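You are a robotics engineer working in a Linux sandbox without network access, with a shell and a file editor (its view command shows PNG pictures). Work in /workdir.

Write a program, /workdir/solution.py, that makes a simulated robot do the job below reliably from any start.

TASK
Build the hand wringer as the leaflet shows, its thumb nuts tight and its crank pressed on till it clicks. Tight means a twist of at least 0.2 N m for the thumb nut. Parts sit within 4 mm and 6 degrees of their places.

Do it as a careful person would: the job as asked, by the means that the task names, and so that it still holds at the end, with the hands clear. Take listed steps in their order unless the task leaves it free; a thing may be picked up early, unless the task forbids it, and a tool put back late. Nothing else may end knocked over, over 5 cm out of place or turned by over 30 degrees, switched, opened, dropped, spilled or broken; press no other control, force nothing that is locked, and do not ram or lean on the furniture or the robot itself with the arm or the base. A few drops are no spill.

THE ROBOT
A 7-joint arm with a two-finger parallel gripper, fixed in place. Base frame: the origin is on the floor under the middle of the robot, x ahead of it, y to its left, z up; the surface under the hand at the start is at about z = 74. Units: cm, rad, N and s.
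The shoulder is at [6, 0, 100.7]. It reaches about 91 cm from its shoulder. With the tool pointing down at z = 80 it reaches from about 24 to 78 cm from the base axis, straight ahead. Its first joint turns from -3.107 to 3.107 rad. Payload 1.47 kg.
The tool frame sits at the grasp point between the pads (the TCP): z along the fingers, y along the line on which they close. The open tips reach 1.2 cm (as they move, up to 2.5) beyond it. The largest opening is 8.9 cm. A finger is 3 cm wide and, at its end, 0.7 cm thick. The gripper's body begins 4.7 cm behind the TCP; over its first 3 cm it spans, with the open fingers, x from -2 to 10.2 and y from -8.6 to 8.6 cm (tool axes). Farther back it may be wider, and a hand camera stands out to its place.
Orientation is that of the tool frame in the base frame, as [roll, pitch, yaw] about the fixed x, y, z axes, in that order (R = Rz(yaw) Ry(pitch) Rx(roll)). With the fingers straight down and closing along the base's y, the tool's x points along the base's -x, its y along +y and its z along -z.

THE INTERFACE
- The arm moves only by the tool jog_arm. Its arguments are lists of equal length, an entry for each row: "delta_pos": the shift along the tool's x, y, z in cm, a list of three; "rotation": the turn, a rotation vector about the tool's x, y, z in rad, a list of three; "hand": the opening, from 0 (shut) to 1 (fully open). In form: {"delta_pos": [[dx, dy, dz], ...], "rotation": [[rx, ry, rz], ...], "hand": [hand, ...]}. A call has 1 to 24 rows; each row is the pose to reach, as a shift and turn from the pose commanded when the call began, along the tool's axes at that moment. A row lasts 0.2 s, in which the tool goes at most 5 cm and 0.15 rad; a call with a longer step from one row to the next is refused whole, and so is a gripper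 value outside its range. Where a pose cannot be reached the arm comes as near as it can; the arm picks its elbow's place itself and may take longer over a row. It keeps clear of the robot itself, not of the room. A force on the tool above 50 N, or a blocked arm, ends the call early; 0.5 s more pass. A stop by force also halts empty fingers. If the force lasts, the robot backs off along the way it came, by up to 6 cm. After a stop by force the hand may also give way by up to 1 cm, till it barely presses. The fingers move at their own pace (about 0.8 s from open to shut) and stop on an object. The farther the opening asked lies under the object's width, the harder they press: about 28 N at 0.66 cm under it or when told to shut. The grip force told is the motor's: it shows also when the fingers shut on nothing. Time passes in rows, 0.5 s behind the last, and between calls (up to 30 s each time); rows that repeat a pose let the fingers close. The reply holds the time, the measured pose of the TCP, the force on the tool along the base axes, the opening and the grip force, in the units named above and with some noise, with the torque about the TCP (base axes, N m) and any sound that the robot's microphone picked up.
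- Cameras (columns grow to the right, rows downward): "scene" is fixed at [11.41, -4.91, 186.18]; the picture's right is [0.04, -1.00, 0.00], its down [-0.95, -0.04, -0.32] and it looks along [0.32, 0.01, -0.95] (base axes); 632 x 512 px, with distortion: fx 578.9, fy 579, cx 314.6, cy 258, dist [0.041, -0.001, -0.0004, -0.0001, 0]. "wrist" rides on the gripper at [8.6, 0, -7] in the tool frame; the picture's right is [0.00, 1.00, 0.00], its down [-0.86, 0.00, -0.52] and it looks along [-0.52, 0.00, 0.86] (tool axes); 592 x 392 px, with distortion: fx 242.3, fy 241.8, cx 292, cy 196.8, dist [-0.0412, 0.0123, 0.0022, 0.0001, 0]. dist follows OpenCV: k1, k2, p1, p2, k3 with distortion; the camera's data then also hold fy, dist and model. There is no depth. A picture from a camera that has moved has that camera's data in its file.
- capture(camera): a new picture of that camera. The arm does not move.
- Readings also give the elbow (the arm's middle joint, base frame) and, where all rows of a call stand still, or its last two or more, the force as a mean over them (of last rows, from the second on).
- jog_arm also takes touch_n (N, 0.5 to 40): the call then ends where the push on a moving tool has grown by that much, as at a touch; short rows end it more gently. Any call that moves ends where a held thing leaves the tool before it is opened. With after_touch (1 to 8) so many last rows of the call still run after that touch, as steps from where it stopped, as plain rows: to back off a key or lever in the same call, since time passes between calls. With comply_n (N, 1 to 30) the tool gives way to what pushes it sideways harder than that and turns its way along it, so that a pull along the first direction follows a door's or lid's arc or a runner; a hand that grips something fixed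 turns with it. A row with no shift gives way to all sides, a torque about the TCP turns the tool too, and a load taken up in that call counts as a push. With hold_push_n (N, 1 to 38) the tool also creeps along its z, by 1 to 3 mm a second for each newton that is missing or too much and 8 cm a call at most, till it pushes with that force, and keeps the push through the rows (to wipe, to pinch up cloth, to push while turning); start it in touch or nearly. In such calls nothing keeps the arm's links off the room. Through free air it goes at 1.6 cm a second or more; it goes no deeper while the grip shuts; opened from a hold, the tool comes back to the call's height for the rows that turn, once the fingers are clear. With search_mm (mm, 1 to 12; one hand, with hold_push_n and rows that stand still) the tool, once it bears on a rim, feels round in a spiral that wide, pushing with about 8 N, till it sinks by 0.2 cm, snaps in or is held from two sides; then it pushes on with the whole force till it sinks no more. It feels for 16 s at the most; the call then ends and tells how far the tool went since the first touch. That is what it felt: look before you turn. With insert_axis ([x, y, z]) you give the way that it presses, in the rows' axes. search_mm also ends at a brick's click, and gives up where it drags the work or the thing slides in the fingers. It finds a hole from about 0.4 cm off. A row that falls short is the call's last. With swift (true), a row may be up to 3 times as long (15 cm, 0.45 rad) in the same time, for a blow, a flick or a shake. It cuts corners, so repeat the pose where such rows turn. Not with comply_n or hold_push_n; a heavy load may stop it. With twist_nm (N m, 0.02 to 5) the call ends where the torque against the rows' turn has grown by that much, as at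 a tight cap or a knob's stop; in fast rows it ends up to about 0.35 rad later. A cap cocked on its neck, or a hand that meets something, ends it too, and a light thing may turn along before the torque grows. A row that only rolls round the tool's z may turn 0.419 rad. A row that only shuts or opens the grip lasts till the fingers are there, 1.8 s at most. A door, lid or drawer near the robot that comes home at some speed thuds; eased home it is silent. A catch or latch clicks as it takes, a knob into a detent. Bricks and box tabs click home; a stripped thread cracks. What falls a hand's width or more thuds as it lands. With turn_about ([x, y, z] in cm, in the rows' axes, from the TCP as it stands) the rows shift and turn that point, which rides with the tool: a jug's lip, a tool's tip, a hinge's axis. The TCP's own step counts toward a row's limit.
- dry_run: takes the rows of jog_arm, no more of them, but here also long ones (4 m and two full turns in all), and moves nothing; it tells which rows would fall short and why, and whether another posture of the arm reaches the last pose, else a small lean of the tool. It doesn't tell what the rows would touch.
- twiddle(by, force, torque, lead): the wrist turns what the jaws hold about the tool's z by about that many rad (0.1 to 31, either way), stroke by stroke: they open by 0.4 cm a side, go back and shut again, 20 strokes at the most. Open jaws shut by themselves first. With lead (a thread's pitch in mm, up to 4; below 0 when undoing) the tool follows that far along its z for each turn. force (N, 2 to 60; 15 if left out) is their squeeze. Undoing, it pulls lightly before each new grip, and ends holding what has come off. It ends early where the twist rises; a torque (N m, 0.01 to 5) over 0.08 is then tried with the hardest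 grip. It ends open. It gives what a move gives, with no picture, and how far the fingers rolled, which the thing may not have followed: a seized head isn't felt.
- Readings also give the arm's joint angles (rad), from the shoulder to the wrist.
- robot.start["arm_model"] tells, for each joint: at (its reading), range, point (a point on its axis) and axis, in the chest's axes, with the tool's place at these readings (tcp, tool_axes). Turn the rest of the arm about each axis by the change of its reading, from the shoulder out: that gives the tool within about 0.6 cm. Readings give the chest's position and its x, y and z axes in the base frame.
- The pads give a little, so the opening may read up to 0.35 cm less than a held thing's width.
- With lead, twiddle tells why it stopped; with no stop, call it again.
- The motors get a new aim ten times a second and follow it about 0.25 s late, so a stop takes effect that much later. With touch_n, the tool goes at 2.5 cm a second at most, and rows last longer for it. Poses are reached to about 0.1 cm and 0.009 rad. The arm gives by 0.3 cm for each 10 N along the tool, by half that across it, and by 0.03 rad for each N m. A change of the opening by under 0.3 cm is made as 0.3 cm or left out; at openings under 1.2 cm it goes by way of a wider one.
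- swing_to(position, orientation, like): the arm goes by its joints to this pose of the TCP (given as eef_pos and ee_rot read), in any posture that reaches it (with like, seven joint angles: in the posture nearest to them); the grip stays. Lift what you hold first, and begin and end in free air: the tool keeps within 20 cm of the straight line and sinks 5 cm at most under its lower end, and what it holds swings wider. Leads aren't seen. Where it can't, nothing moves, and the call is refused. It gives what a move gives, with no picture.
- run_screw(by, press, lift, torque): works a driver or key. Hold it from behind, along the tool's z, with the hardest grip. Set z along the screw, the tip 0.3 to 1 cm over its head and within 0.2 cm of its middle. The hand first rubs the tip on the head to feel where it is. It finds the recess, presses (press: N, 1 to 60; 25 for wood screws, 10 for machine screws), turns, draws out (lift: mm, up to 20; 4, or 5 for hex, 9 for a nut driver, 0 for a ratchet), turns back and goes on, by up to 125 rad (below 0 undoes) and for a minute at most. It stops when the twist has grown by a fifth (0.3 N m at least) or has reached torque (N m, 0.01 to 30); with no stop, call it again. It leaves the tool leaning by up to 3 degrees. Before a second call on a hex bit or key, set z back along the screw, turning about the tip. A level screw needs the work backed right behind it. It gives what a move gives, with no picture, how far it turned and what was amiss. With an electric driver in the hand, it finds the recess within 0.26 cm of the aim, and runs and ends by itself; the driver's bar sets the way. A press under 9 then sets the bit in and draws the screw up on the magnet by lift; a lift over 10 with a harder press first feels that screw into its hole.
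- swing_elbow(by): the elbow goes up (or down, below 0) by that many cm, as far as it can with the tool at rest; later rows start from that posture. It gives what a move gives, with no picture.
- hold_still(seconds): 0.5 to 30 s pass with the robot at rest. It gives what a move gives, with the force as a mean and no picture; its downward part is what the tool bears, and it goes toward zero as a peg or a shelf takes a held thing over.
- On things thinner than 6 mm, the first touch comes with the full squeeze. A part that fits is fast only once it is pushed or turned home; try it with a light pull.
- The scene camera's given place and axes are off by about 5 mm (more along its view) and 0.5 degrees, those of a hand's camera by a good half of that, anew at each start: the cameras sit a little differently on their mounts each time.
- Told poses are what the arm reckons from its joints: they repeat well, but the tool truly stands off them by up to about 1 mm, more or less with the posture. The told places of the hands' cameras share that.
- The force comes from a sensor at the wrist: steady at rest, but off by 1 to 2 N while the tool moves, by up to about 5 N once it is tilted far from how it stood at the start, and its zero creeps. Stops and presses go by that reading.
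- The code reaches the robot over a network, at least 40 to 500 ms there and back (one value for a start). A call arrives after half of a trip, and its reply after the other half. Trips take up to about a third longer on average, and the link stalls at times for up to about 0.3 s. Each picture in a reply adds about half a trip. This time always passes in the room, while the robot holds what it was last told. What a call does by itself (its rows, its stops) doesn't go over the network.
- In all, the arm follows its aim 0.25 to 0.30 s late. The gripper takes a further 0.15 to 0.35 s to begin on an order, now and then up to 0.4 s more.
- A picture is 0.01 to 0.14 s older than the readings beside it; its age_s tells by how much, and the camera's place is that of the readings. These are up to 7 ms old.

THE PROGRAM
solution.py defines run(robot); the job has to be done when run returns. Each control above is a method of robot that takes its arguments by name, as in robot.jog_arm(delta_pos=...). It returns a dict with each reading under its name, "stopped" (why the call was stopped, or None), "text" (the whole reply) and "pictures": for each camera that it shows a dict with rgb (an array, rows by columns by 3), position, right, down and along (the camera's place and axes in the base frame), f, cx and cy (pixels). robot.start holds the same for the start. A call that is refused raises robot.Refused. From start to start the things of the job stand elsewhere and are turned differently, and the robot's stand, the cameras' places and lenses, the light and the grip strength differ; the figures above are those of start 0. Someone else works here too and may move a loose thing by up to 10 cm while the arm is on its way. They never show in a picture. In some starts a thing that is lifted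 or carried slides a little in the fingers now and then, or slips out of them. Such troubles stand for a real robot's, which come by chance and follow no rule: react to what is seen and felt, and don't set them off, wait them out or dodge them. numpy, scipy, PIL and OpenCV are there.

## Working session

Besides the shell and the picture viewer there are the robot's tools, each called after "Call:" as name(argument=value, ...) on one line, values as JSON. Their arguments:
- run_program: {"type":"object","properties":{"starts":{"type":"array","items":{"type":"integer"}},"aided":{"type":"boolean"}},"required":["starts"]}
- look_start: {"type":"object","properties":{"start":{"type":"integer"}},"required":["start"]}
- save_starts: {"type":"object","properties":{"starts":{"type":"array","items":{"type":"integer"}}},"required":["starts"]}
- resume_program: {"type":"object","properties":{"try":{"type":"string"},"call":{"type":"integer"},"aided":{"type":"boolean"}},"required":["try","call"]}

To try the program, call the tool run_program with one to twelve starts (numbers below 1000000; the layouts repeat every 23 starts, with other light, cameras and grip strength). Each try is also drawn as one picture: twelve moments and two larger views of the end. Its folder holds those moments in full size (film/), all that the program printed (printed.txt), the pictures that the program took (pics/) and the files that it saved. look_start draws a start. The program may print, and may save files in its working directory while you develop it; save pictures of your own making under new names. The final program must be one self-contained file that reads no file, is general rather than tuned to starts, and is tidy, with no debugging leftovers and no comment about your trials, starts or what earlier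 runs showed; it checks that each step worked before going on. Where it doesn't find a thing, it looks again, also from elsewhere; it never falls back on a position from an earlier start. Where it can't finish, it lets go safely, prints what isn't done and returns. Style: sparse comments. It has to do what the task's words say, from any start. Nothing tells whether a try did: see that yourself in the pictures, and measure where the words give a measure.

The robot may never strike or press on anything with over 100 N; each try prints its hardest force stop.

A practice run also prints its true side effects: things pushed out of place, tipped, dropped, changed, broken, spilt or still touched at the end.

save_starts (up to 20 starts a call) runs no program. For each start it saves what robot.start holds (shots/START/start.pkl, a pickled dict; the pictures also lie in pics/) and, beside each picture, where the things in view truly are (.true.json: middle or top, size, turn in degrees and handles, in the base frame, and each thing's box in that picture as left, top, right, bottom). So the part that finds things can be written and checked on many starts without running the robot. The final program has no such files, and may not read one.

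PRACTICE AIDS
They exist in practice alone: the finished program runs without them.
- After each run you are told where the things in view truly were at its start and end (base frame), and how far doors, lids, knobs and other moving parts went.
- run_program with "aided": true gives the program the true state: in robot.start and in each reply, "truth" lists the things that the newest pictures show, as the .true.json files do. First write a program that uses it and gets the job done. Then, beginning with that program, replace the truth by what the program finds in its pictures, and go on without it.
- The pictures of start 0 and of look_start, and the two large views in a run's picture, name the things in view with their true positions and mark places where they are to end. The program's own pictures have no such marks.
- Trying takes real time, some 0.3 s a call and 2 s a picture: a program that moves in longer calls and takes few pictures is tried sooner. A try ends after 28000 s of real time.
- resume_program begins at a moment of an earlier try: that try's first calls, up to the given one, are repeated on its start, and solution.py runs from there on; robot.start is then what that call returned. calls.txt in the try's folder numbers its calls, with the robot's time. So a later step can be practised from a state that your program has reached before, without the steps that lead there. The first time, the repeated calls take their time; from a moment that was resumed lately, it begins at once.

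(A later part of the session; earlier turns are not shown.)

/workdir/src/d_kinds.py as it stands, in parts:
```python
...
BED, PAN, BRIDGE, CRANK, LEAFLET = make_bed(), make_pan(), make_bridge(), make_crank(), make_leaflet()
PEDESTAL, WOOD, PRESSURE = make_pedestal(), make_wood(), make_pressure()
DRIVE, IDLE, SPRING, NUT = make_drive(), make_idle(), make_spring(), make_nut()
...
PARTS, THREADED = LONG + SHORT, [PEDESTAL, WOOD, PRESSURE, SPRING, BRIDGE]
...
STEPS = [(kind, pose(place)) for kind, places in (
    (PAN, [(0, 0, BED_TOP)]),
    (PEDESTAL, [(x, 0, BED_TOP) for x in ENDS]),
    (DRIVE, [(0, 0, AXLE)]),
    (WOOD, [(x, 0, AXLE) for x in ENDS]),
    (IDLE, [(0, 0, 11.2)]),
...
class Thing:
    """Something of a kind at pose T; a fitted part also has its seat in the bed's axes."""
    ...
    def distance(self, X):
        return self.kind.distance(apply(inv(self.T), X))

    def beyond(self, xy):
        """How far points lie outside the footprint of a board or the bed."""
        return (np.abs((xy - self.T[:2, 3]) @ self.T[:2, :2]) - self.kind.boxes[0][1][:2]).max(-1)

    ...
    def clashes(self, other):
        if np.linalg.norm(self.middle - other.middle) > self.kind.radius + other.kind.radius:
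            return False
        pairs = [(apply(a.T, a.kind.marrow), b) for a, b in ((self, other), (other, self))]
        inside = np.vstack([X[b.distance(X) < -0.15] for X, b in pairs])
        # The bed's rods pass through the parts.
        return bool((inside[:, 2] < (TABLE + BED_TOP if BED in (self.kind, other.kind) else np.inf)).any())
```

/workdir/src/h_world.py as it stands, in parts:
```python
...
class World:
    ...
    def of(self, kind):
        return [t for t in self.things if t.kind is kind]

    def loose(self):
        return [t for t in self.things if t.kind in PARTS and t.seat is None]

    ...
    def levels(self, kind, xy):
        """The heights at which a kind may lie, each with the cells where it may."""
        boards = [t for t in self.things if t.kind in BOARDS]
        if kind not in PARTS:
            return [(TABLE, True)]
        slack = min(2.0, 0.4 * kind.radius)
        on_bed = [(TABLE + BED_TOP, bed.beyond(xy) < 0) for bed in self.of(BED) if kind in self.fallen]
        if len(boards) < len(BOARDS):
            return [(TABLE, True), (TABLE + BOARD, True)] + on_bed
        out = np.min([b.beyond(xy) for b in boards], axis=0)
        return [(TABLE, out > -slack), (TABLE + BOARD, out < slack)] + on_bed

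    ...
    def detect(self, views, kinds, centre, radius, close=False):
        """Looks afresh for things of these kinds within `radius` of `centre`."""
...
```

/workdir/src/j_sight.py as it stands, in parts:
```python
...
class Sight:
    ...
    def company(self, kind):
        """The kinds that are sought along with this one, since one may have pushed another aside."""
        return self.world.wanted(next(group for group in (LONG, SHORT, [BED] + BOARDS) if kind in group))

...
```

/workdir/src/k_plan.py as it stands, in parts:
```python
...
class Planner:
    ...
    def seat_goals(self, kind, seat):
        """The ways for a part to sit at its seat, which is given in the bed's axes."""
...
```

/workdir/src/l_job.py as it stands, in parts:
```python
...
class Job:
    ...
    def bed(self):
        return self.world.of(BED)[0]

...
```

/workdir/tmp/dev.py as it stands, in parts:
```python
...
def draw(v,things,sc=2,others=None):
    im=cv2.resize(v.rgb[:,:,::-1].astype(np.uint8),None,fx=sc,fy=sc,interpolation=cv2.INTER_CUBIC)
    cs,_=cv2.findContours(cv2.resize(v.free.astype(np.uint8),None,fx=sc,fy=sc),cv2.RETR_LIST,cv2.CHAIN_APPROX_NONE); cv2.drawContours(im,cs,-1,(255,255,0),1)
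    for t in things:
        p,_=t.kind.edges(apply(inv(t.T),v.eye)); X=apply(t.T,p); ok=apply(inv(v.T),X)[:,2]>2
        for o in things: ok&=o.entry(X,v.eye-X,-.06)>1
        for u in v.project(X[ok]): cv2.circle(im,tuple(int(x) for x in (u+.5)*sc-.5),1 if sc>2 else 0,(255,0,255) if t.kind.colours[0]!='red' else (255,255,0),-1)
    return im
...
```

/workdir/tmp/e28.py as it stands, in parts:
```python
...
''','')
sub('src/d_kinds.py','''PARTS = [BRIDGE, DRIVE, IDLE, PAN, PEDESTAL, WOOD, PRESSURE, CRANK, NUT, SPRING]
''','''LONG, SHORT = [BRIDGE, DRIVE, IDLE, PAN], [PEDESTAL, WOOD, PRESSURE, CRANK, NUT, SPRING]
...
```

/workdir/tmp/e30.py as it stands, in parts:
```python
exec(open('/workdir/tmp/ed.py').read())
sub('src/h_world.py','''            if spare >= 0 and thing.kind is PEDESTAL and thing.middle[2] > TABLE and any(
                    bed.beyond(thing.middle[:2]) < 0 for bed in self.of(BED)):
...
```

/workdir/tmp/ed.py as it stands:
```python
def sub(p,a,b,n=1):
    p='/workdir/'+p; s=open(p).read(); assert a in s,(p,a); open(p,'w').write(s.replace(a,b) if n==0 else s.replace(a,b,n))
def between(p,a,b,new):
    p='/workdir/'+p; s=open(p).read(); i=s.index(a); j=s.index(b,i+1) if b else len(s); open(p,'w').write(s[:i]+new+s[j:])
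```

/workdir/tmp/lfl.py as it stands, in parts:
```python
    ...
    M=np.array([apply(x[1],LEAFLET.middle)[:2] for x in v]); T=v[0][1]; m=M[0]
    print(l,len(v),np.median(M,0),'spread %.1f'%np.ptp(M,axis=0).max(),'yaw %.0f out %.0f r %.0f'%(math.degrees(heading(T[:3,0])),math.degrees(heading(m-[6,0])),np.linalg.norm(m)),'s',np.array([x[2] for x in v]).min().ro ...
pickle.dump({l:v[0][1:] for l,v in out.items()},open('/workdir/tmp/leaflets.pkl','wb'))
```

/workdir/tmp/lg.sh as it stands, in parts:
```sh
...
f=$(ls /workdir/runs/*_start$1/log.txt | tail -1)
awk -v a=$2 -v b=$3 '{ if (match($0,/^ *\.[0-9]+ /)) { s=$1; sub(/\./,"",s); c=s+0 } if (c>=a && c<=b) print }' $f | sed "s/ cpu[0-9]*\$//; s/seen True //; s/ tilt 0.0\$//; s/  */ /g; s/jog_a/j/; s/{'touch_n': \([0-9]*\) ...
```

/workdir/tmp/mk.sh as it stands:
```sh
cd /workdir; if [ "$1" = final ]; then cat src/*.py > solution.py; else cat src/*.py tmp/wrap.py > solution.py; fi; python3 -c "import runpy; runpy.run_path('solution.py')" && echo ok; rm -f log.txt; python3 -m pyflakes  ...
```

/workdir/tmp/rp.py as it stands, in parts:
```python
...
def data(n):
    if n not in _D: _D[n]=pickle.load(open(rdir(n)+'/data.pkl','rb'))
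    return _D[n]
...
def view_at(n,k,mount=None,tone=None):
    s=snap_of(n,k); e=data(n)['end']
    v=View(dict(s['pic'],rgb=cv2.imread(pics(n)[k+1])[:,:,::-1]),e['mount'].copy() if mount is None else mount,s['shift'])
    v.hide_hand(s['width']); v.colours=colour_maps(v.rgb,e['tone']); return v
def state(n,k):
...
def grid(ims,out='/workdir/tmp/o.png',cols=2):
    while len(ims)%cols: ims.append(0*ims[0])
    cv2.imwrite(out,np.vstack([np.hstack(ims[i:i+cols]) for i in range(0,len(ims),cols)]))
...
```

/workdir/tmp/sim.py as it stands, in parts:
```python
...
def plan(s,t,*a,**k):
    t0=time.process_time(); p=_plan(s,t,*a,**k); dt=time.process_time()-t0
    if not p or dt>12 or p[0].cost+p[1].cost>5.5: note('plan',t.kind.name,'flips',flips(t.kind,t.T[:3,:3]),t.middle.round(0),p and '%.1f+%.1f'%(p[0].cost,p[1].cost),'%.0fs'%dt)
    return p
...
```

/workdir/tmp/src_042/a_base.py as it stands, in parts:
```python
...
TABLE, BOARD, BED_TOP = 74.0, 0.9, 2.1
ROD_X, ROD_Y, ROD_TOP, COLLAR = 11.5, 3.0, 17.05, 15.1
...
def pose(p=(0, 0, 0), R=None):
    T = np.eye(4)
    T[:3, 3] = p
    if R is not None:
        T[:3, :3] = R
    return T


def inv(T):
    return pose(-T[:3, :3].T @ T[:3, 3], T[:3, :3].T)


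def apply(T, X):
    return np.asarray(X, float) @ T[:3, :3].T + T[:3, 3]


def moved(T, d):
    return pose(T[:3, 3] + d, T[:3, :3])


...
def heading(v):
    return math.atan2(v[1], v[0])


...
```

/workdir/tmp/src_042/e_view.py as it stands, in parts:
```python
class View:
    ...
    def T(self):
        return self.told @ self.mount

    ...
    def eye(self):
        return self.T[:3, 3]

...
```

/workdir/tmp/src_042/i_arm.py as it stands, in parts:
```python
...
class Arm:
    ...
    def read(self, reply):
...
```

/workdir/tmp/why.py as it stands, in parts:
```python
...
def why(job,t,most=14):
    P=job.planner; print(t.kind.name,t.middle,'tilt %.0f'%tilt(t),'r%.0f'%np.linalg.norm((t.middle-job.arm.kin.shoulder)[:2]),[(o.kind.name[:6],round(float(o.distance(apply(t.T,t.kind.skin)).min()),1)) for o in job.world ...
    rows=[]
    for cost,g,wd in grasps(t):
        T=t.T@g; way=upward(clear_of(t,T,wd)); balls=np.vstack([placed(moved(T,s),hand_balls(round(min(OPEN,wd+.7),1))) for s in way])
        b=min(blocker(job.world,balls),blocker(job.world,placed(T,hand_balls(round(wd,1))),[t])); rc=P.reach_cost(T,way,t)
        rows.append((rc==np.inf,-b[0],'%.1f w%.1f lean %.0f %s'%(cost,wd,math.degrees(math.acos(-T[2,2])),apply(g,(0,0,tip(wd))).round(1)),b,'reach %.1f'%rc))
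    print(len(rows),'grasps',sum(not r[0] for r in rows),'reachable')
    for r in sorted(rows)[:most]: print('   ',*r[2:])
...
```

```bash
cd /workdir; for n in 369 370 379 375 373 376; do f=runs/044_start$n/log.txt; k=$(grep -n '!! DROP' $f | tail -1 | cut -d: -f1); echo "== $n"; sed -n "$((k-1)),$((k+8))p" $f | cut -c1-190; done
```

```text
== 369
  .282 jog_a 2 [ 0.54 -2.97 -3.14]  t576 [20.13, 45.63, 99.03] F [0.3, 0.1, -0.7] [-0.03, 0.03, -0.01] w 8.25  
  !! DROP pressure block [-3.62 -2.61  4.78] bed frame [11.24  4.43 24.6 ]
  .283 jog_a 3 [0. 0. 0.]  t577 [20.14, 45.63, 99.02] F [0.39, 0.13, -0.07] [-0.03, 0.05, 0.0] w 8.88 thud, thud, thud, thud 
  .284 jog_a 3 [0. 0. 0.]  t578 [20.14, 45.63, 99.02] F [0.39, 0.17, 0.28] [-0.04, 0.03, 0.0] w 8.88 thud 
 !! mount Lost the pressure block slipped out of the fingers
 .285 jog_a 13 [ 0.89 -0.   -3.9 ]  t582 [20.16, 45.63, 102.96] F [0.37, 0.23, 0.39] [-0.05, 0.05, 0.0] w 8.88  
 > look_around pressure block
  .286 jog_a 2 [-0.56 -0.01  4.5 ]  t583 [19.92, 46.04, 98.5] F [0.2, 0.1, 0.1] [-0.01, 0.02, -0.02] w 8.88  
  snap #81 cpu0
  .288 swing    t586 [20.06, 45.99, 98.52] F [0.2, 0.1, 0.3] [-0.03, 0.02, -0.01] w 8.88  
== 370
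  .196 jog_a 2 [-2.99  1.46 -3.33]  t453 [47.02, 29.25, 102.7] F [0.5, 0.0, -0.6] [-0.01, 0.08, 0.02] w 2.21  
  !! DROP wooden block [-0.94 -4.91  4.99] bed frame [13.66 -4.53 25.03]
  .197 jog_a 3 [0. 0. 0.]  t455 [47.02, 29.25, 102.78] F [0.32, -0.14, 0.25] [0.01, 0.06, 0.02] w 2.95 thud, thud 
  .198 jog_a 3 [0. 0. 0.]  t456 [47.01, 29.25, 102.78] F [0.32, -0.14, 0.42] [0.03, 0.07, 0.02] w 2.95  
 !! mount Lost the wooden block slipped out of the fingers
 .199 jog_a 13 [ 0.01  0.   -4.  ]  t460 [47.02, 29.24, 106.79] F [0.45, -0.09, 0.38] [0.0, 0.07, 0.0] w 2.95  
 .200 jog_a 3 [0. 0. 0.]  t462 [47.02, 29.24, 106.79] F [0.5, -0.01, 0.36] [0.0, 0.08, 0.0] w 8.88  
 > look_around wooden block
  .201 jog_a 5 [-0.   -0.05  8.3 ]  t464 [47.02, 29.33, 98.52] F [0.6, -0.7, 0.5] [0.08, 0.08, 0.02] w 8.88  
  snap #56 cpu0
== 379
  .151 jog_a 2 [ 1.13  1.8  -2.08] {'touch_n': 12} t373 [28.38, 6.12, 99.86] F [0.0, -0.1, -0.4] [0.02, 0.0, -0.02] w 2.2  
  !! DROP wooden block [-1.8  -1.13  2.08] bed frame [-13.28  -1.06  22.1 ]
  .152 jog_a 3 [0. 0. 0.]  t375 [28.38, 6.13, 99.84] F [0.02, 0.01, 0.07] [0.02, -0.02, -0.02] w 2.96 thud, thud 
  .153 jog_a 3 [0. 0. 0.]  t376 [28.38, 6.13, 99.84] F [0.03, -0.02, 0.28] [0.01, -0.01, -0.02] w 2.96 thud, thud, thud 
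 !! mount Lost the wooden block slipped out of the fingers
 .154 jog_a 13 [ 0.01 -0.   -4.  ]  t380 [28.35, 6.11, 103.78] F [0.02, -0.44, 0.37] [0.08, -0.04, -0.01] w 2.96  
 .155 jog_a 3 [0. 0. 0.]  t382 [28.35, 6.11, 103.78] F [0.03, -0.43, 0.32] [0.06, 0.03, -0.01] w 8.88  
 > look_around wooden block
 look_around [('wood', [40.5, -8.7, 77.0], np.float64(0.58))] cpu0
 > search wooden block
== 375
  .445 jog_a 1 [-1.3   0.1  -1.33]  t842 [36.66, 32.31, 97.9] F [-1.2, 0.4, -0.2] [-0.06, -0.18, 0.0] w 1.52  
  !! DROP spring [-1.45 -2.11  2.7 ] bed frame [-12.34   5.43  21.87]
  .446 jog_a 3 [0. 0. 0.]  t843 [36.69, 32.32, 97.92] F [-1.36, 0.58, -0.26] [-0.1, -0.2, 0.01] w 2.24 thud, thud, thud 
  .447 jog_a 3 [0. 0. 0.]  t844 [36.69, 32.32, 97.92] F [-1.37, 0.61, -0.2] [-0.09, -0.22, 0.01] w 2.24  
 !! mount Lost the spring slipped out of the fingers
 .448 jog_a 13 [-0.06 -0.   -4.  ]  t848 [36.65, 32.32, 101.92] F [-1.35, 0.32, -0.41] [-0.07, -0.2, 0.0] w 2.24  
 .449 jog_a 3 [0. 0. 0.]  t850 [36.65, 32.32, 101.92] F [-1.32, 0.34, -0.44] [-0.05, -0.18, 0.0] w 8.83  
 > look_around spring
  .450 swing    t852 [36.94, 32.74, 98.47] F [-1.3, 0.4, 0.0] [-0.04, -0.18, -0.04] w 8.83  
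  snap #118 cpu0
== 373
  .619 jog_a 1 [-0.02  0.   -2.04] {'touch_n': 12} t1310 [27.14, 40.16, 97.1] F [0.4, -0.5, -0.1] [0.07, 0.06, -0.01] w 2.64  
  !! DROP thumb nut [0.   0.   2.04] bed frame [11.56  2.95 20.9 ]
  .620 jog_a 3 [0. 0. 0.]  t1311 [27.14, 40.16, 97.07] F [0.07, -0.53, 0.14] [0.06, 0.0, 0.0] w 3.36  
  .621 jog_a 3 [0. 0. 0.]  t1312 [27.14, 40.16, 97.07] F [0.09, -0.47, 0.3] [0.06, -0.02, -0.01] w 3.36  
 !! mount Lost the thumb nut slipped out of the fingers
 .622 jog_a 13 [-0.04  0.   -4.  ]  t1316 [27.15, 40.11, 101.06] F [-0.19, -0.58, 0.31] [0.05, -0.04, -0.01] w 3.36  
 .623 jog_a 3 [0. 0. 0.]  t1317 [27.15, 40.11, 101.06] F [-0.16, -0.54, 0.24] [0.06, -0.01, -0.01] w 8.88  
 > look_around thumb nut
  .624 jog_a 5 [ 0.09 -0.03  2.58]  t1319 [27.08, 40.23, 98.48] F [-0.3, -0.4, 0.3] [0.04, -0.04, -0.01] w 8.88  
  snap #173 cpu0
== 376
  .665 jog_a 1 [ 0.45  1.29 -1.27]  t1377 [39.43, 12.97, 97.62] F [0.4, 0.2, 0.2] [0.03, 0.11, -0.1] w 1.44  
  !! DROP spring [3.46 3.59 2.55] bed frame [ 6.99 -5.   21.73]
  .666 jog_a 3 [0. 0. 0.]  t1379 [39.44, 13.0, 97.64] F [0.42, 0.06, 0.3] [0.02, 0.13, -0.1] w 2.16 thud 
  .667 jog_a 3 [0. 0. 0.]  t1380 [39.44, 13.0, 97.64] F [0.44, 0.04, 0.37] [0.06, 0.13, -0.11] w 2.16  
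 !! mount Lost the spring slipped out of the fingers
 .668 jog_a 13 [-2.08 -0.   -3.42]  t1384 [39.46, 12.99, 101.59] F [0.48, 0.05, 0.32] [0.07, 0.1, -0.08] w 2.16  
 .669 jog_a 3 [0. 0. 0.]  t1386 [39.46, 12.99, 101.59] F [0.46, 0.09, 0.26] [0.05, 0.14, -0.1] w 8.88  
 > look_around spring
  .670 jog_a 9 [-0.22  0.01  3.86]  t1388 [39.7, 10.79, 98.47] F [0.6, 0.1, 0.1] [-0.03, 0.07, 0.05] w 8.88  
  snap #179 cpu0
```

View /workdir/runs/044_start376/film.png

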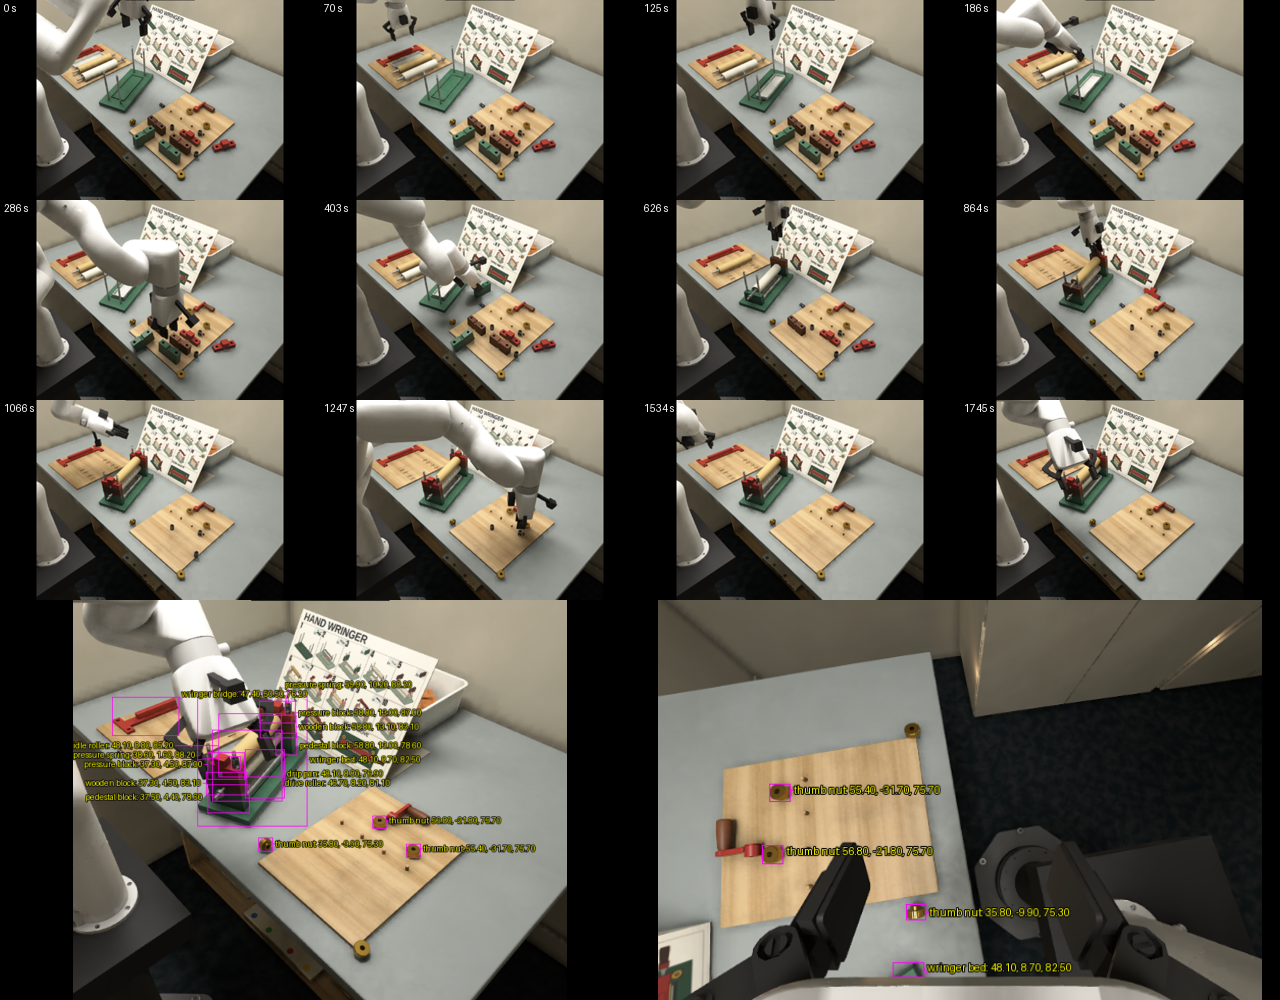

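```bash
cd /workdir; export OMP_NUM_THREADS=1 OPENBLAS_NUM_THREADS=1; cat > tmp/q.py <<'EOF'
__name__='x'
exec(open('/workdir/tmp/rp.py').read())
np.set_printoptions(precision=1,suppress=True)
def trace(n,name,lo,hi=9999):
    D=data(n); last=None; bed=[t[1] for t in D['end']['things'] if t[0]=='bed'][0]
    for s in D['snaps']:
        if lo<=s['n']<=hi:
            c=[(np.round(apply(inv(bed),t['centre']),1).tolist(),round(t['tilt'])) for t in s['truth'] if name in t['name']]
            if c!=last: print(n,s['n'],s['by'],c)
            last=c
trace(376,'spring',177,200)
print(); trace(373,'nut',171,185)
print(); trace(372,'bridge',150)
EOF
python3 tmp/q.py | cut -c1-200 | head -60
```

```text
376 177 memorise [([-11.5, -3.1, 14.3], 180), ([-18.4, 1.1, 1.3], 0), ([-11.5, 3.1, 14.3], 0), ([11.4, 3.1, 14.3], 0)]
376 178 line_up [([-11.5, -3.1, 14.3], 180), ([11.6, -3.0, 19.2], 1), ([-11.5, 3.1, 14.3], 0), ([11.4, 3.1, 14.3], 0)]
376 179 visit [([-11.5, -3.1, 14.3], 180), ([6.9, -0.3, 3.8], 180), ([-11.5, 3.1, 14.3], 0), ([11.4, 3.1, 14.3], 0)]

373 171 memorise [([-1.0, -26.7, 0.8], 0)]

372 150 line_up [([-5.9, -43.1, 2.2], 0)]
372 194 line_up [([0.0, -0.1, 19.3], 1)]
372 195 visit [([0.1, 11.9, 24.3], 1)]
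372 196 line_up [([0.1, -0.0, 19.2], 1)]
372 197 visit [([-5.6, 0.4, 15.6], 5)]
```

```bash
cd /workdir; f=runs/044_start378/log.txt; awk '/^STEP drive/{p=1} /^STEP wooden/{p=0} p' $f | grep -v '^ *\.[0-9]' | grep -v 'snap #\|track_bed True' | sed 's/ cpu[0-9]*$//; s/np.float64//g' | cut -c1-170 | head -90
```

```text
STEP drive roller [0.  0.  7.1] call 125
 look at drive roller [17.92 53.63 76.81] yaw 44.9 tilt 0.0 s0.61 terr [-0.18 -0.07 -0.09] tilt 90.0
 look drive roller [18.08 53.73 76.88] yaw 44.9 tilt 0.0 s0.58 terr [-0.02  0.03 -0.02] tilt 90.0
 plan 0.5+0.2 w4.0/5.4/5.4 l-0/-0 p[ 0. -0. -1.] drop 0.0
 > pick
  confirm True seen True s0.60 d[-0.01 -0.   -0.  ] a[-0.07  0.07 -0.01] terr [-0.03  0.02 -0.02] tilt 90.0
  memorise d[-0.   -0.01  0.01] a[ 0.    0.16 -0.13] terr [-0.    0.01 -0.02] tilt 90.0
 > mount
  check_load True s0.62 d[ 0.03 -0.01  0.01] a[0.   0.45 0.19] terr [-0.03  0.01 -0.08] tilt 90.0
  track_bed False seen False s0.00 d[-0.02 -0.04 -0.01] a[-0.    0.    0.12]
  > find_bed ()
  find_bed []
  check_load True s0.60 d[-0.02 -0.    0.01] a[ 0.   -0.13 -0.02] terr [-0.05  0.05 -0.03] tilt 90.0
  track_bed False seen False s0.00 d[-0.02 -0.05 -0.01] a[-0.    0.    0.08]
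  !! DROP drive roller [ 1.1  -3.72  3.36] bed frame [-1.36  2.49 23.41]
 !! mount Lost the drive roller slipped out of the fingers
 > look_around drive roller
 look_around [('driv', [28.9, 33.2, 81.5], (0.28))]
 look at drive roller [28.92 33.21 81.47] yaw 145.2 tilt 0.0 s0.28 terr [-1.48  1.51 -1.13] tilt 93.0
 look drive roller [31.72 30.72 82.51] yaw -38.5 tilt 1.2 s0.44 terr [ 1.32 -0.98 -0.09] tilt 93.0
 plan 0.6+0.2 w4.0/5.4/5.4 l-1/0 p[ 0.  0. -1.] drop 0.0
 > pick
  confirm True seen True s0.41 d[-0.01 -0.    0.07] a[-0.21 -0.26 -0.12] terr [ 1.31 -0.98 -0.03] tilt 93.0
  memorise d[-0.   -0.01 -0.01] a[-0.   -0.28  0.02] terr [ 1.19 -0.98 -0.02] tilt 93.0
 > mount
  check_load True s0.64 d[-0.    0.    0.01] a[-0.01 -0.04 -0.  ] terr [-1.35  0.91  0.  ] tilt 93.0
  track_bed False seen False s0.00 d[0.01 0.02 0.01] a[-0.    0.   -0.17]
  > find_bed ()
  find_bed []
  check_load True s0.62 d[ 0.01 -0.    0.  ] a[0.   0.17 0.03] terr [-1.39  0.98  0.03] tilt 93.0
  track_bed False seen False s0.00 d[-0.02 -0.01  0.02] a[-0.    0.   -0.11]
  > to [28.97 31.93 82.39]
   > wiggle
   > wiggle
   > wiggle
   > wiggle
  lower False left [-0.02  0.02  1.44]
  check_load True s0.66 d[-0.03  0.01 -0.1 ] a[ 0.01 -2.02  0.  ] terr [-1.38  0.99  0.02] tilt 92.0
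  track_bed False seen False s0.00 d[ 0.01 -0.01  0.02] a[-0.    0.   -0.02]
  > find_bed ()
  find_bed []
  check_load True s0.67 d[-0.    0.    0.01] a[ 0.   -0.05 -0.04] terr [-1.4   0.99 -0.05] tilt 90.0
  track_bed False seen False s0.00 d[-0.   -0.02  0.  ] a[-0.    0.   -0.06]
  > to [28.95 31.97 82.37]
   > wiggle
   > wiggle
   > wiggle
   > wiggle
  lower False left [ 0.73 -0.04  1.26]
  check_load True s0.64 d[ 0.04 -0.02 -0.22] a[-0.01 -0.08  0.15] terr [-1.38  0.99  0.13] tilt 95.0
  track_bed False seen False s0.00 d[-0.01 -0.01 -0.  ] a[-0.    0.   -0.07]
  > find_bed ()
  find_bed []
  check_load True s0.59 d[ 0.   -0.01  0.01] a[-0.    0.17  0.03] terr [-1.38  0.99  0.17] tilt 95.0
  track_bed False seen False s0.00 d[ 0.   -0.   -0.01] a[-0.   -0.   -0.05]
  > to [28.79 32.03 82.15]
   > wiggle
   > wiggle
   > wiggle
   > wiggle
  lower False left [-0.41  0.28  1.61]
  check_load True s0.59 d[ 0.01  0.02 -0.04] a[ 0.   -0.54 -0.07] terr [-1.33  0.93  0.18] tilt 93.0
  track_bed False seen False s0.00 d[0.03 0.04 0.04] a[ 0.   -0.   -0.05]
  > find_bed ()
  find_bed []
  check_load True s0.64 d[-0.1  -0.02  0.16] a[-0.01 -0.31  0.11] terr [-1.39  1.06 -0.03] tilt 91.0
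  > to [29.07 31.86 82.31]
   > wiggle
   > wiggle
   > wiggle
   > wiggle
  lower False left [ 0.42 -0.04  1.05]
  check_load True s0.44 d[ 0.01  0.01 -0.03] a[-0.01  0.2   0.09] terr [-1.45  1.   -0.05] tilt 95.0
  > to [28.91 31.85 82.33]
   > wiggle
   > wiggle
   > wiggle
   > wiggle
  lower False left [0.51 0.03 0.95]
  check_load True s0.57 d[ 0.09 -0.02 -0.44] a[ 0.   -2.02  0.  ] terr [-1.4   1.04  0.32] tilt 97.0
  track_bed False seen False s0.00 d[-0.    0.    0.01] a[ 0.   -0.    0.01]
  > find_bed ()
  find_bed []
  check_load True s0.56 d[ 0.   -0.01  0.01] a[-0.    0.25  0.01] terr [-1.42  0.95  0.22] tilt 95.0
  track_bed False seen False s0.00 d[ 0.01  0.   -0.03] a[-0.   -0.   -0.01]
  > to [28.92 32.06 81.93]
   > wiggle
   > wiggle
   > wiggle
   > wiggle
```

```bash
cd /workdir; f=runs/044_start372/log.txt; awk '/^STEP drive/{p=1} /^STEP wooden/{p=0} p' $f | grep -v '^ *\.[0-9]' | grep -v 'snap #\|track_bed True' | sed 's/ cpu[0-9]*$//; s/np.float64//g' | cut -c1-170 | head -60
```

```text
STEP drive roller [0.  0.  7.1] call 125
 look at drive roller [14.32 62.22 76.84] yaw 45.0 tilt 0.0 s0.68 terr [ 0.02 -0.08 -0.06] tilt 90.0
 look drive roller [14.34 62.22 76.85] yaw 45.0 tilt 0.0 s0.59 terr [ 0.04 -0.08 -0.05] tilt 90.0
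 plan 1.0+0.1 w4.0/5.4/5.4 l-12/-12 p[-1.7 -0.  -0.7] drop 0.0
 > pick
  confirm True seen True s0.58 d[0.01 0.03 0.03] a[-0.1   0.1  -0.08] terr [ 0.05 -0.05 -0.03] tilt 90.0
  memorise d[-0.    0.   -0.01] a[ 0.02 -0.6  -0.08] terr [ 0.03 -0.02 -0.04] tilt 90.0
 > mount
  check_load True s0.84 d[-0.   -0.   -0.03] a[-0.   -0.09  0.03] terr [ 0.02 -0.05 -0.02] tilt 90.0
  !! DROP drive roller [0. 0. 0.] bed frame [ 1.66  0.06 20.06]
 !! mount Lost the drive roller slipped out of the fingers
 > look_around drive roller
 look_around [('driv', [25.7, 43.0, 81.5], (0.49))]
 look at drive roller [25.65 42.97 81.54] yaw -132.2 tilt 0.0 s0.49 terr [-0.15 -0.23  0.44] tilt 90.0
 look None
 > look_around drive roller
 look_around [('driv', [25.7, 43.0, 81.5], (0.49))]
 look at drive roller [25.67 42.99 81.54] yaw -132.1 tilt 0.0 s0.49 terr [-0.13 -0.21  0.44] tilt 90.0
 look None
 > look_around drive roller
 look_around [('driv', [25.7, 43.0, 81.5], (0.52))]
 look at drive roller [25.66 42.96 81.52] yaw -132.2 tilt 0.1 s0.52 terr [-0.14 -0.24  0.42] tilt 90.0
 look None
 > look_around drive roller
 look_around [('driv', [25.7, 43.0, 81.5], (0.49))]
 look at drive roller [25.67 42.96 81.52] yaw -132.1 tilt 0.1 s0.49 terr [-0.13 -0.24  0.42] tilt 90.0
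 look None
 > look_around drive roller
 look_around [('driv', [25.7, 43.0, 81.5], (0.48))]
 look at drive roller [25.66 42.97 81.53] yaw -132.1 tilt 0.1 s0.48 terr [-0.14 -0.23  0.43] tilt 90.0
 look None
 > look_around drive roller
 look_around [('driv', [25.7, 43.0, 81.5], (0.47))]
 look at drive roller [25.67 42.97 81.53] yaw -132.1 tilt 0.1 s0.47 terr [-0.13 -0.23  0.43] tilt 90.0
 look None
 > look_around drive roller
 look_around [('driv', [25.7, 43.0, 81.6], (0.48))]
 look at drive roller [25.66 42.97 81.56] yaw -132.1 tilt 0.1 s0.48 terr [-0.14 -0.23  0.46] tilt 90.0
 look None
 > look_around drive roller
 look_around [('driv', [25.7, 43.0, 81.6], (0.5))]
 look at drive roller [25.65 42.97 81.55] yaw -132.1 tilt 0.0 s0.50 terr [-0.15 -0.23  0.45] tilt 90.0
 look None
 > look_around drive roller
 look_around [('driv', [25.7, 43.0, 81.5], (0.5))]
 look at drive roller [25.67 42.97 81.53] yaw -132.1 tilt 0.1 s0.50 terr [-0.13 -0.23  0.43] tilt 90.0
 look None
 > look_around drive roller
 look_around [('driv', [25.7, 43.0, 81.5], (0.49))]
 look at drive roller [25.67 42.97 81.53] yaw -132.2 tilt 0.1 s0.49 terr [-0.13 -0.23  0.43] tilt 90.0
 look None
 > look_around drive roller
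 look_around [('driv', [25.7, 43.0, 81.5], (0.47))]
 look at drive roller [25.66 42.98 81.55] yaw -132.1 tilt 0.0 s0.47 terr [-0.14 -0.22  0.45] tilt 90.0
 look None
 > look_around drive roller
 look_around [('driv', [28.0, 45.6, 81.4], (0.49))]
 look at drive roller [28.04 45.55 81.38] yaw 47.8 tilt 0.0 s0.49 terr [2.24 2.35 0.28] tilt 90.0
 look drive roller [25.88 43.2  81.17] yaw -132.2 tilt 0.1 s0.68 terr [0.08 0.   0.07] tilt 90.0
 plan 0.4+0.1 w4.0/5.4/5.4 l-12/-12 p[-1.7 -0.  -0.7] drop 0.0
```

```bash
cd /workdir; ex(){ awk -v c="call $2" '/^STEP/{p=($0 ~ c"$")} p' runs/044_start$1/log.txt | grep -v '^ *\.[0-9]' | grep -v 'snap #\|track_bed True\|check_load True\|memorise\|confirm True' | sed 's/ cpu[0-9]*$//; s/np.float64//g' | cut -c1-190 | head -${3:-40}; }; ex 378 861; ex 373 459; ex 371 642
```

```text
STEP thumb nut [-11.5   3.   16.2] call 861
 look at thumb nut [57.17 24.04 75.69] yaw -0.0 tilt 0.0 s0.61 terr [ 39.37 -11.86 -15.31] tilt 0.0
 look thumb nut [57.18 24.02 75.71] yaw -0.0 tilt 0.0 s0.62 terr [ 39.38 -11.88 -15.29] tilt 0.0
 plan 0.7+0.2 w2.6/4.0/4.0 l0/-0 p[0.  0.  0.5] drop 0.0
 > pick
 > mount
  track_bed False seen False s0.00 d[-0.06  0.03  0.  ] a[-0.    0.    0.05]
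  > find_bed ()
  find_bed []
  track_bed False seen False s0.00 d[-0.06  0.   -0.  ] a[0.   0.   0.02]
  !! DROP thumb nut [ 3.4  -0.67  4.26] bed frame [-14.65   1.66  23.08]
 !! mount Lost the thumb nut slipped out of the fingers
 > look_around thumb nut
 look_around [('thum', [54.6, 13.2, 75.7], (0.52)), ('thum', [42.7, 20.7, 74.8], (0.52))]
 look at thumb nut [42.72 20.66 74.76] yaw 0.0 tilt 0.0 s0.52 terr [ 24.92 -15.24 -16.24] tilt 0.0
 look thumb nut [42.72 20.69 74.7 ] yaw -180.0 tilt 180.0 s0.44 terr [ 24.92 -15.21 -16.3 ] tilt 0.0
 plan NONE
 plan 4.4+5.0 w2.6/4.0/4.0 l-45/45 p[0.5 0.5 0.2] drop 0.8
 > pick
 > set_down
 look at thumb nut [54.62 13.16 75.67] yaw 180.0 tilt 180.0 s0.52 terr [ 36.82 -22.74 -15.33] tilt 0.0
 look thumb nut [54.62 13.15 75.66] yaw 180.0 tilt 180.0 s0.51 terr [ 36.82 -22.75 -15.34] tilt 0.0
 plan NONE
 plan 2.7+6.9 w2.6/4.0/4.0 l30/-60 p[0.6 0.2 0.5] drop 0.8
 > pick
 > set_down
 look at thumb nut [52.03 14.02 76.89] yaw 151.6 tilt 90.1 s0.74 terr [ 34.23 -21.88 -14.11] tilt 0.0
 look thumb nut [52.54 16.12 75.68] yaw -177.6 tilt 1.2 s0.63 terr [ 34.74 -19.78 -15.32] tilt 0.0
 plan 0.8+0.2 w2.6/4.0/4.0 l-1/-0 p[0.  0.  0.5] drop 0.0
 > pick
 > mount
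  > to [36.75 23.11 93.25]
  start_thread True left [ 0.07 -0.12  0.89]
  tighten (True, 36.092999999999996) left [ 0.12 -0.14 -0.06]
  check_seat True seen True s0.67 d[ 0.08 -0.1  -0.03] a[-1.51  0.1  -0.  ] terr [ 18.9  -12.84  -0.02] tilt 0.0
step done
STEP thumb nut [-11.5  -3.   16.2] call 459
 look at thumb nut [63.37 27.77 75.76] yaw -0.0 tilt 0.0 s0.73 terr [ 0.07 -0.03  0.06] tilt 0.0
 look thumb nut [63.35 27.77 75.76] yaw -0.0 tilt 0.0 s0.62 terr [ 0.05 -0.03  0.06] tilt 0.0
 plan 0.7+0.1 w2.6/4.0/4.0 l0/-0 p[0.  0.  0.5] drop 0.0
 > pick
 > mount
  !! DROP thumb nut [-4.08 -3.48  3.23] bed frame [-11.54   2.37  22.09]
 !! mount Lost the thumb nut slipped out of the fingers
 > look_around thumb nut
 look_around [('thum', [76.2, 5.4, 74.9], (0.68)), ('thum', [73.9, 20.6, 75.7], (0.54)), ('thum', [69.8, 24.7, 75.7], (0.6))]
 > search thumb nut
 search [('thum', [69.8, 24.7, 75.8], (0.74)), ('thum', [76.2, 5.3, 74.8], (0.65)), ('thum', [73.9, 20.6, 75.8], (0.75))]
 look at thumb nut [73.9  20.58 75.77] yaw -0.0 tilt 0.0 s0.75 terr [ 28.7   -4.12 -15.23] tilt 180.0
 look thumb nut [73.87 20.63 75.68] yaw 0.0 tilt 0.0 s0.62 terr [ 28.67  -4.07 -15.32] tilt 180.0
 plan 0.8+0.1 w2.6/4.0/4.0 l-0/-0 p[0.  0.  0.5] drop 0.0
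 > pick
 > mount
  > to [46.32 26.17 93.16]
  start_thread True left [0.03 0.03 1.19]
  tighten (False, 0.017) left [0.03 0.03 0.94]
  check_seat True seen True s0.21 d[-0.09  0.03 -0.1 ] a[ 0.38  0.23 -0.  ] terr [ 1.37  1.44 -0.06] tilt 180.0
  tighten (False, 0.017) left [0.04 0.   0.9 ]
  check_seat False seen True s0.15 d[0.03 0.02 1.3 ] a[ 0.45 -0.96 -0.  ] terr [ 1.33  1.41 -0.07] tilt 180.0
 !! mount Lost the thumb nut slipped out of the fingers
 > look_around thumb nut
 look_around [('thum', [76.2, 5.3, 74.8], (0.65)), ('thum', [69.8, 24.8, 75.7], (0.61))]
 > search thumb nut
 search [('thum', [69.8, 24.7, 75.8], (0.76)), ('thum', [76.2, 5.4, 74.8], (0.7))]
 look at thumb nut [69.76 24.67 75.78] yaw -0.0 tilt 0.0 s0.76 terr [ 24.76  -0.03 -15.22] tilt 180.0
 look thumb nut [69.84 24.7  75.83] yaw -0.0 tilt 0.0 s0.58 terr [ 24.84   0.   -15.17] tilt 180.0
 plan 0.7+0.1 w2.6/4.0/4.0 l-0/-0 p[0.  0.  0.5] drop 0.0
 > pick
 > mount
  > to [46.35 26.16 93.24]
  start_thread True left [ 0.02 -0.04  1.08]
  tighten (True, 37.908) left [-0.15 -0.03  0.06]
  check_seat True seen True s0.61 d[-0.07  0.04  0.16] a[-0.35  2.08 -0.03] terr [-11.57 -23.05  16.12] tilt 0.0
step done
STEP thumb nut [11.5 -3.  16.2] call 642
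 look at thumb nut [37.19 24.31 74.8 ] yaw 180.0 tilt 180.0 s0.47 terr [ -7.01  27.21 -16.2 ] tilt 0.0
 look thumb nut [37.2  24.33 74.76] yaw 180.0 tilt 180.0 s0.52 terr [ -7.    27.23 -16.24] tilt 0.0
 plan NONE
 plan 2.8+7.4 w2.6/4.0/4.0 l21/-69 p[-0.  -0.5  0.8] drop 0.8
 > pick
 > set_down
 look at thumb nut [ 42.02 -26.01  76.88] yaw -80.7 tilt 89.7 s0.81 terr [ -2.18 -23.11 -14.12] tilt 0.0
 look thumb nut [ 44.06 -25.75  75.77] yaw 166.0 tilt 3.0 s0.61 terr [ -0.14 -22.85 -15.23] tilt 0.0
 plan 0.9+0.2 w2.6/4.0/4.0 l-3/-0 p[0.  0.  0.5] drop 0.0
 > pick
 > mount
  !! DROP thumb nut [5.37 6.45 3.17] bed frame [18.53 -7.79 21.88]
 !! mount Lost the thumb nut slipped out of the fingers
 > look_around thumb nut
 look_around [('thum', [52.2, 40.6, 76.0], (0.31)), ('thum', [39.7, 14.1, 75.3], (0.48))]
 look at thumb nut [39.73 14.12 75.28] yaw -50.9 tilt 90.0 s0.48 terr [ -4.47  17.02 -15.72] tilt 0.0
 look None
 look at thumb nut [52.2  40.65 75.96] yaw 122.5 tilt 153.1 s0.31 terr [  8.    43.55 -15.04] tilt 0.0
 look thumb nut [52.6  40.38 76.23] yaw -25.6 tilt 90.0 s0.47 terr [  8.4   43.28 -14.77] tilt 0.0
 plan NONE
 plan 2.1+2.3 w2.6/4.0/4.0 l30/-60 p[-0.3 -0.   0.8] drop 0.8
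 > pick
 > set_down
 look at thumb nut [ 41.98 -33.99  76.39] yaw 136.7 tilt 0.3 s0.68 terr [ -2.22 -31.09 -14.61] tilt 0.0
 look thumb nut [ 41.9  -34.02  75.75] yaw -0.0 tilt 0.0 s0.57 terr [ -2.3  -31.12 -15.25] tilt 0.0
 plan 0.6+0.1 w2.6/4.0/4.0 l0/-0 p[0.  0.  0.5] drop 0.0
 > pick
 > mount
  > to [52.2  19.51 93.38]
  start_thread True left [ 0.09 -0.09  0.85]
  tighten (True, 36.354) left [ 0.05 -0.07 -0.11]
  check_seat True seen True s0.59 d[ 0.18 -0.08  0.07] a[-1.4  -1.14  0.01] terr [ 7.97 22.39  0.04] tilt 0.0
step done
```

```bash
cd /workdir; export OMP_NUM_THREADS=1 OPENBLAS_NUM_THREADS=1; cat > tmp/q.py <<'EOF'
__name__='x'
exec(open('/workdir/tmp/rp.py').read())
for i,(k,s) in enumerate(STEPS):
    a=Thing(k,s)
    for d in ((0,0,0),(0.1,0.1,-0.1),(0,0,0.1)):
        a=Thing(k,moved(pose((0,0,TABLE))@s,np.array(d)))
        c=[kk.name for kk,ss in [(BED,np.eye(4))]+STEPS[:i] if a.clashes(Thing(kk,pose((0,0,TABLE))@ss))]
        if c: print(k.name,d,c)
EOF
echo before; python3 tmp/q.py
cat > tmp/e31.py <<'EOF'
exec(open('/workdir/tmp/ed.py').read())
between('src/d_kinds.py','        pairs = [(apply(a.T, a.kind.marrow), b)',None,'''        pairs = ((self, other), (other, self))
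        X = np.vstack([apply(t.T, t.kind.marrow) for t in (self, other)])
        X = X[np.maximum(self.distance(X), other.distance(X)) < -0.15]
        # The bed's rods pass through the parts, and the rollers' shafts through the blocks.
        for a, b in pairs:
            if a.kind is BED:
                X = X[X[:, 2] < TABLE + BED_TOP]
            elif a.kind in (DRIVE, IDLE) and b.kind in (PEDESTAL, WOOD, PRESSURE):
                X = X[np.abs(apply(inv(a.T), X)[:, 0]) < ROD_X - 1.5]
        return len(X) > 0
''')
sub('src/d_kinds.py','''        pairs = ((self, other), (other, self))
''','')
sub('src/d_kinds.py','for a, b in pairs:','for a, b in ((self, other), (other, self)):')
sub('src/h_world.py','''        on_bed = [(TABLE + BED_TOP, bed.beyond(xy) < 0) for bed in self.of(BED) if kind in self.fallen]
''','''        heights = {BED_TOP} | {seat[2, 3] for k, seat in self.todo if k is kind and kind in THREADED + [NUT]}
        on_bed = [(TABLE + h, bed.beyond(xy) < 0) for bed in self.of(BED) for h in heights if kind in self.fallen]
''')
EOF
python3 tmp/e31.py; echo after; python3 tmp/q.py; tail -22 src/d_kinds.py
grep -n 'snap #\|^ *> search\|^ *> look_a\|DROP' runs/044_start372/log.txt | awk '/DROP bridge/{p=1} p' | head -14;  grep -n 'snap #\|^ *> search\|^ *> look_a\|DROP' runs/044_start373/log.txt | awk '/DROP thumb/{p=1} p' | head -8
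```

```text
before
drive roller (0, 0, 0) ['pedestal block']
drive roller (0.1, 0.1, -0.1) ['pedestal block', 'pedestal block']
idle roller (0, 0, 0) ['wooden block']
idle roller (0.1, 0.1, -0.1) ['wooden block', 'wooden block']
crank (0, 0, 0) ['drive roller']
crank (0.1, 0.1, -0.1) ['drive roller']
crank (0, 0, 0.1) ['drive roller']
after
crank (0, 0, 0) ['drive roller']
crank (0.1, 0.1, -0.1) ['drive roller']
crank (0, 0, 0.1) ['drive roller']
        return self.kind.distance(apply(inv(self.T), X))

    def beyond(self, xy):
        """How far points lie outside the footprint of a board or the bed."""
        return (np.abs((xy - self.T[:2, 3]) @ self.T[:2, :2]) - self.kind.boxes[0][1][:2]).max(-1)

    def entry(self, X, D, grow=0.0):
        back = inv(self.T)
        return self.kind.entry(apply(back, X), D @ back[:3, :3].T, grow)

    def clashes(self, other):
        if np.linalg.norm(self.middle - other.middle) > self.kind.radius + other.kind.radius:
            return False
        X = np.vstack([apply(t.T, t.kind.marrow) for t in (self, other)])
        X = X[np.maximum(self.distance(X), other.distance(X)) < -0.15]
        # The bed's rods pass through the parts, and the rollers' shafts through the blocks.
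        for a, b in ((self, other), (other, self)):
            if a.kind is BED:
                X = X[X[:, 2] < TABLE + BED_TOP]
            elif a.kind in (DRIVE, IDLE) and b.kind in (PEDESTAL, WOOD, PRESSURE):
                X = X[np.abs(apply(inv(a.T), X)[:, 0]) < ROD_X - 1.5]
        return len(X) > 0
994:  !! DROP bridge [4.18 3.96 2.98] bed frame [-5.74  0.44 22.28]
1000: > look_around bridge
1002:  snap #197 cpu0
1004:  snap #198 cpu0
1006:  snap #199 cpu0
1010:  snap #200 cpu0
1012:  snap #201 cpu0
1014: > look_around bridge
1016:  snap #202 cpu0
1018:  snap #203 cpu0
1020:  snap #204 cpu0
1022: > search bridge
1026:  snap #205 cpu0
1028:  snap #206 cpu0
766:  !! DROP thumb nut [-4.08 -3.48  3.23] bed frame [-11.54   2.37  22.09]
772: > look_around thumb nut
774:  snap #132 cpu0
776:  snap #133 cpu0
778:  snap #134 cpu0
780: > search thumb nut
782:  snap #135 cpu0
784:  snap #136 cpu0
```

```bash
cd /workdir; export OMP_NUM_THREADS=1 OPENBLAS_NUM_THREADS=1; sed -n 1000,1014p runs/044_start372/log.txt | grep -v '^ *\.' | cut -c1-150; cat > tmp/q.py <<'EOF'
__name__='x'
exec(open('/workdir/tmp/rp.py').read())
np.set_printoptions(precision=2,suppress=True)
def rep(j,kind):
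    for t in j.world.loose():
        if t.kind is kind: print('   ',t.kind.name,apply(inv(j.bed.T),t.middle),'tilt %.0f'%np.degrees(np.arccos(t.T[2,2])),'yaw %.0f'%np.degrees(heading((inv(j.bed.T)@t.T)[:3,0])),'s%.2f'%t.score)
j=state(372,197); print(j.world.fallen and [k.name for k in j.world.fallen]); V=[view_at(372,k) for k in (197,198,199)]
t0=time.time(); j.world.detect(V,j.sight.company(BRIDGE),np.r_[apply(j.bed.T,(-5.7,.4,0))[:2],TABLE],22); rep(j,BRIDGE); print(time.time()-t0)
V2=[view_at(372,k) for k in (200,201)]
j.world.detect(V2,[BRIDGE],apply(j.bed.T,(-5.7,.4,0)),13,close=True); rep(j,BRIDGE)
b=[t for t in j.world.loose() if t.kind is BRIDGE]
if b:
    p=j.planner.plan(b[0],j.planner.seat_goals(*[s for s in STEPS if s[0] is BRIDGE][0]),True); print(p and (p[0].cost,p[1].cost))
ims=[draw(v,j.world.things,1) for v in V[:2]+V2]
j=state(373,132); V=[view_at(373,k) for k in (132,133,134)]
j.world.detect(V,j.sight.company(NUT),np.r_[apply(j.bed.T,(-11.5,2.4,0))[:2],TABLE],22); rep(j,NUT)
ims+=[draw(v,j.world.things,1) for v in V[:2]]
grid(ims)
EOF
python3 tmp/q.py
```

```text
 > look_around bridge
  snap #197 cpu0
  snap #198 cpu0
  snap #199 cpu0
 look_around [('brid', [27.8, 44.2, 90.7], np.float64(0.26))] cpu1
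 look at bridge [27.78 44.23 90.67] yaw -130.8 tilt 0.0 s0.26 terr [-3.22 -3.87  1.07] tilt 5.0
  snap #200 cpu0
  snap #201 cpu0
 look None cpu1
 > look_around bridge
['pressure block', 'bridge', 'pedestal block', 'spring', 'drive roller']
    bridge [-5.59  0.55 16.7 ] tilt 0 yaw -179 s0.34
1.3750030994415283
    bridge [-5.51  0.26 16.7 ] tilt 0 yaw 180 s0.37
(np.float64(0.21266769949230258), np.float64(0.043558180524708036))
    thumb nut [-46.56 -12.88   0.85] tilt 0 yaw -129 s0.68
    thumb nut [-33.29 -20.77   1.72] tilt 0 yaw -129 s0.54
    thumb nut [-27.5  -20.17   1.71] tilt 0 yaw -129 s0.60
    thumb nut [-12.03  -1.19  16.96] tilt 180 yaw 51 s0.43
```

```bash
cd /workdir; bash tmp/mk.sh; grep -c "DROP" solution.py; rm -rf tmp/src_045; cp -r src tmp/src_045
```

```text
ok
0
```

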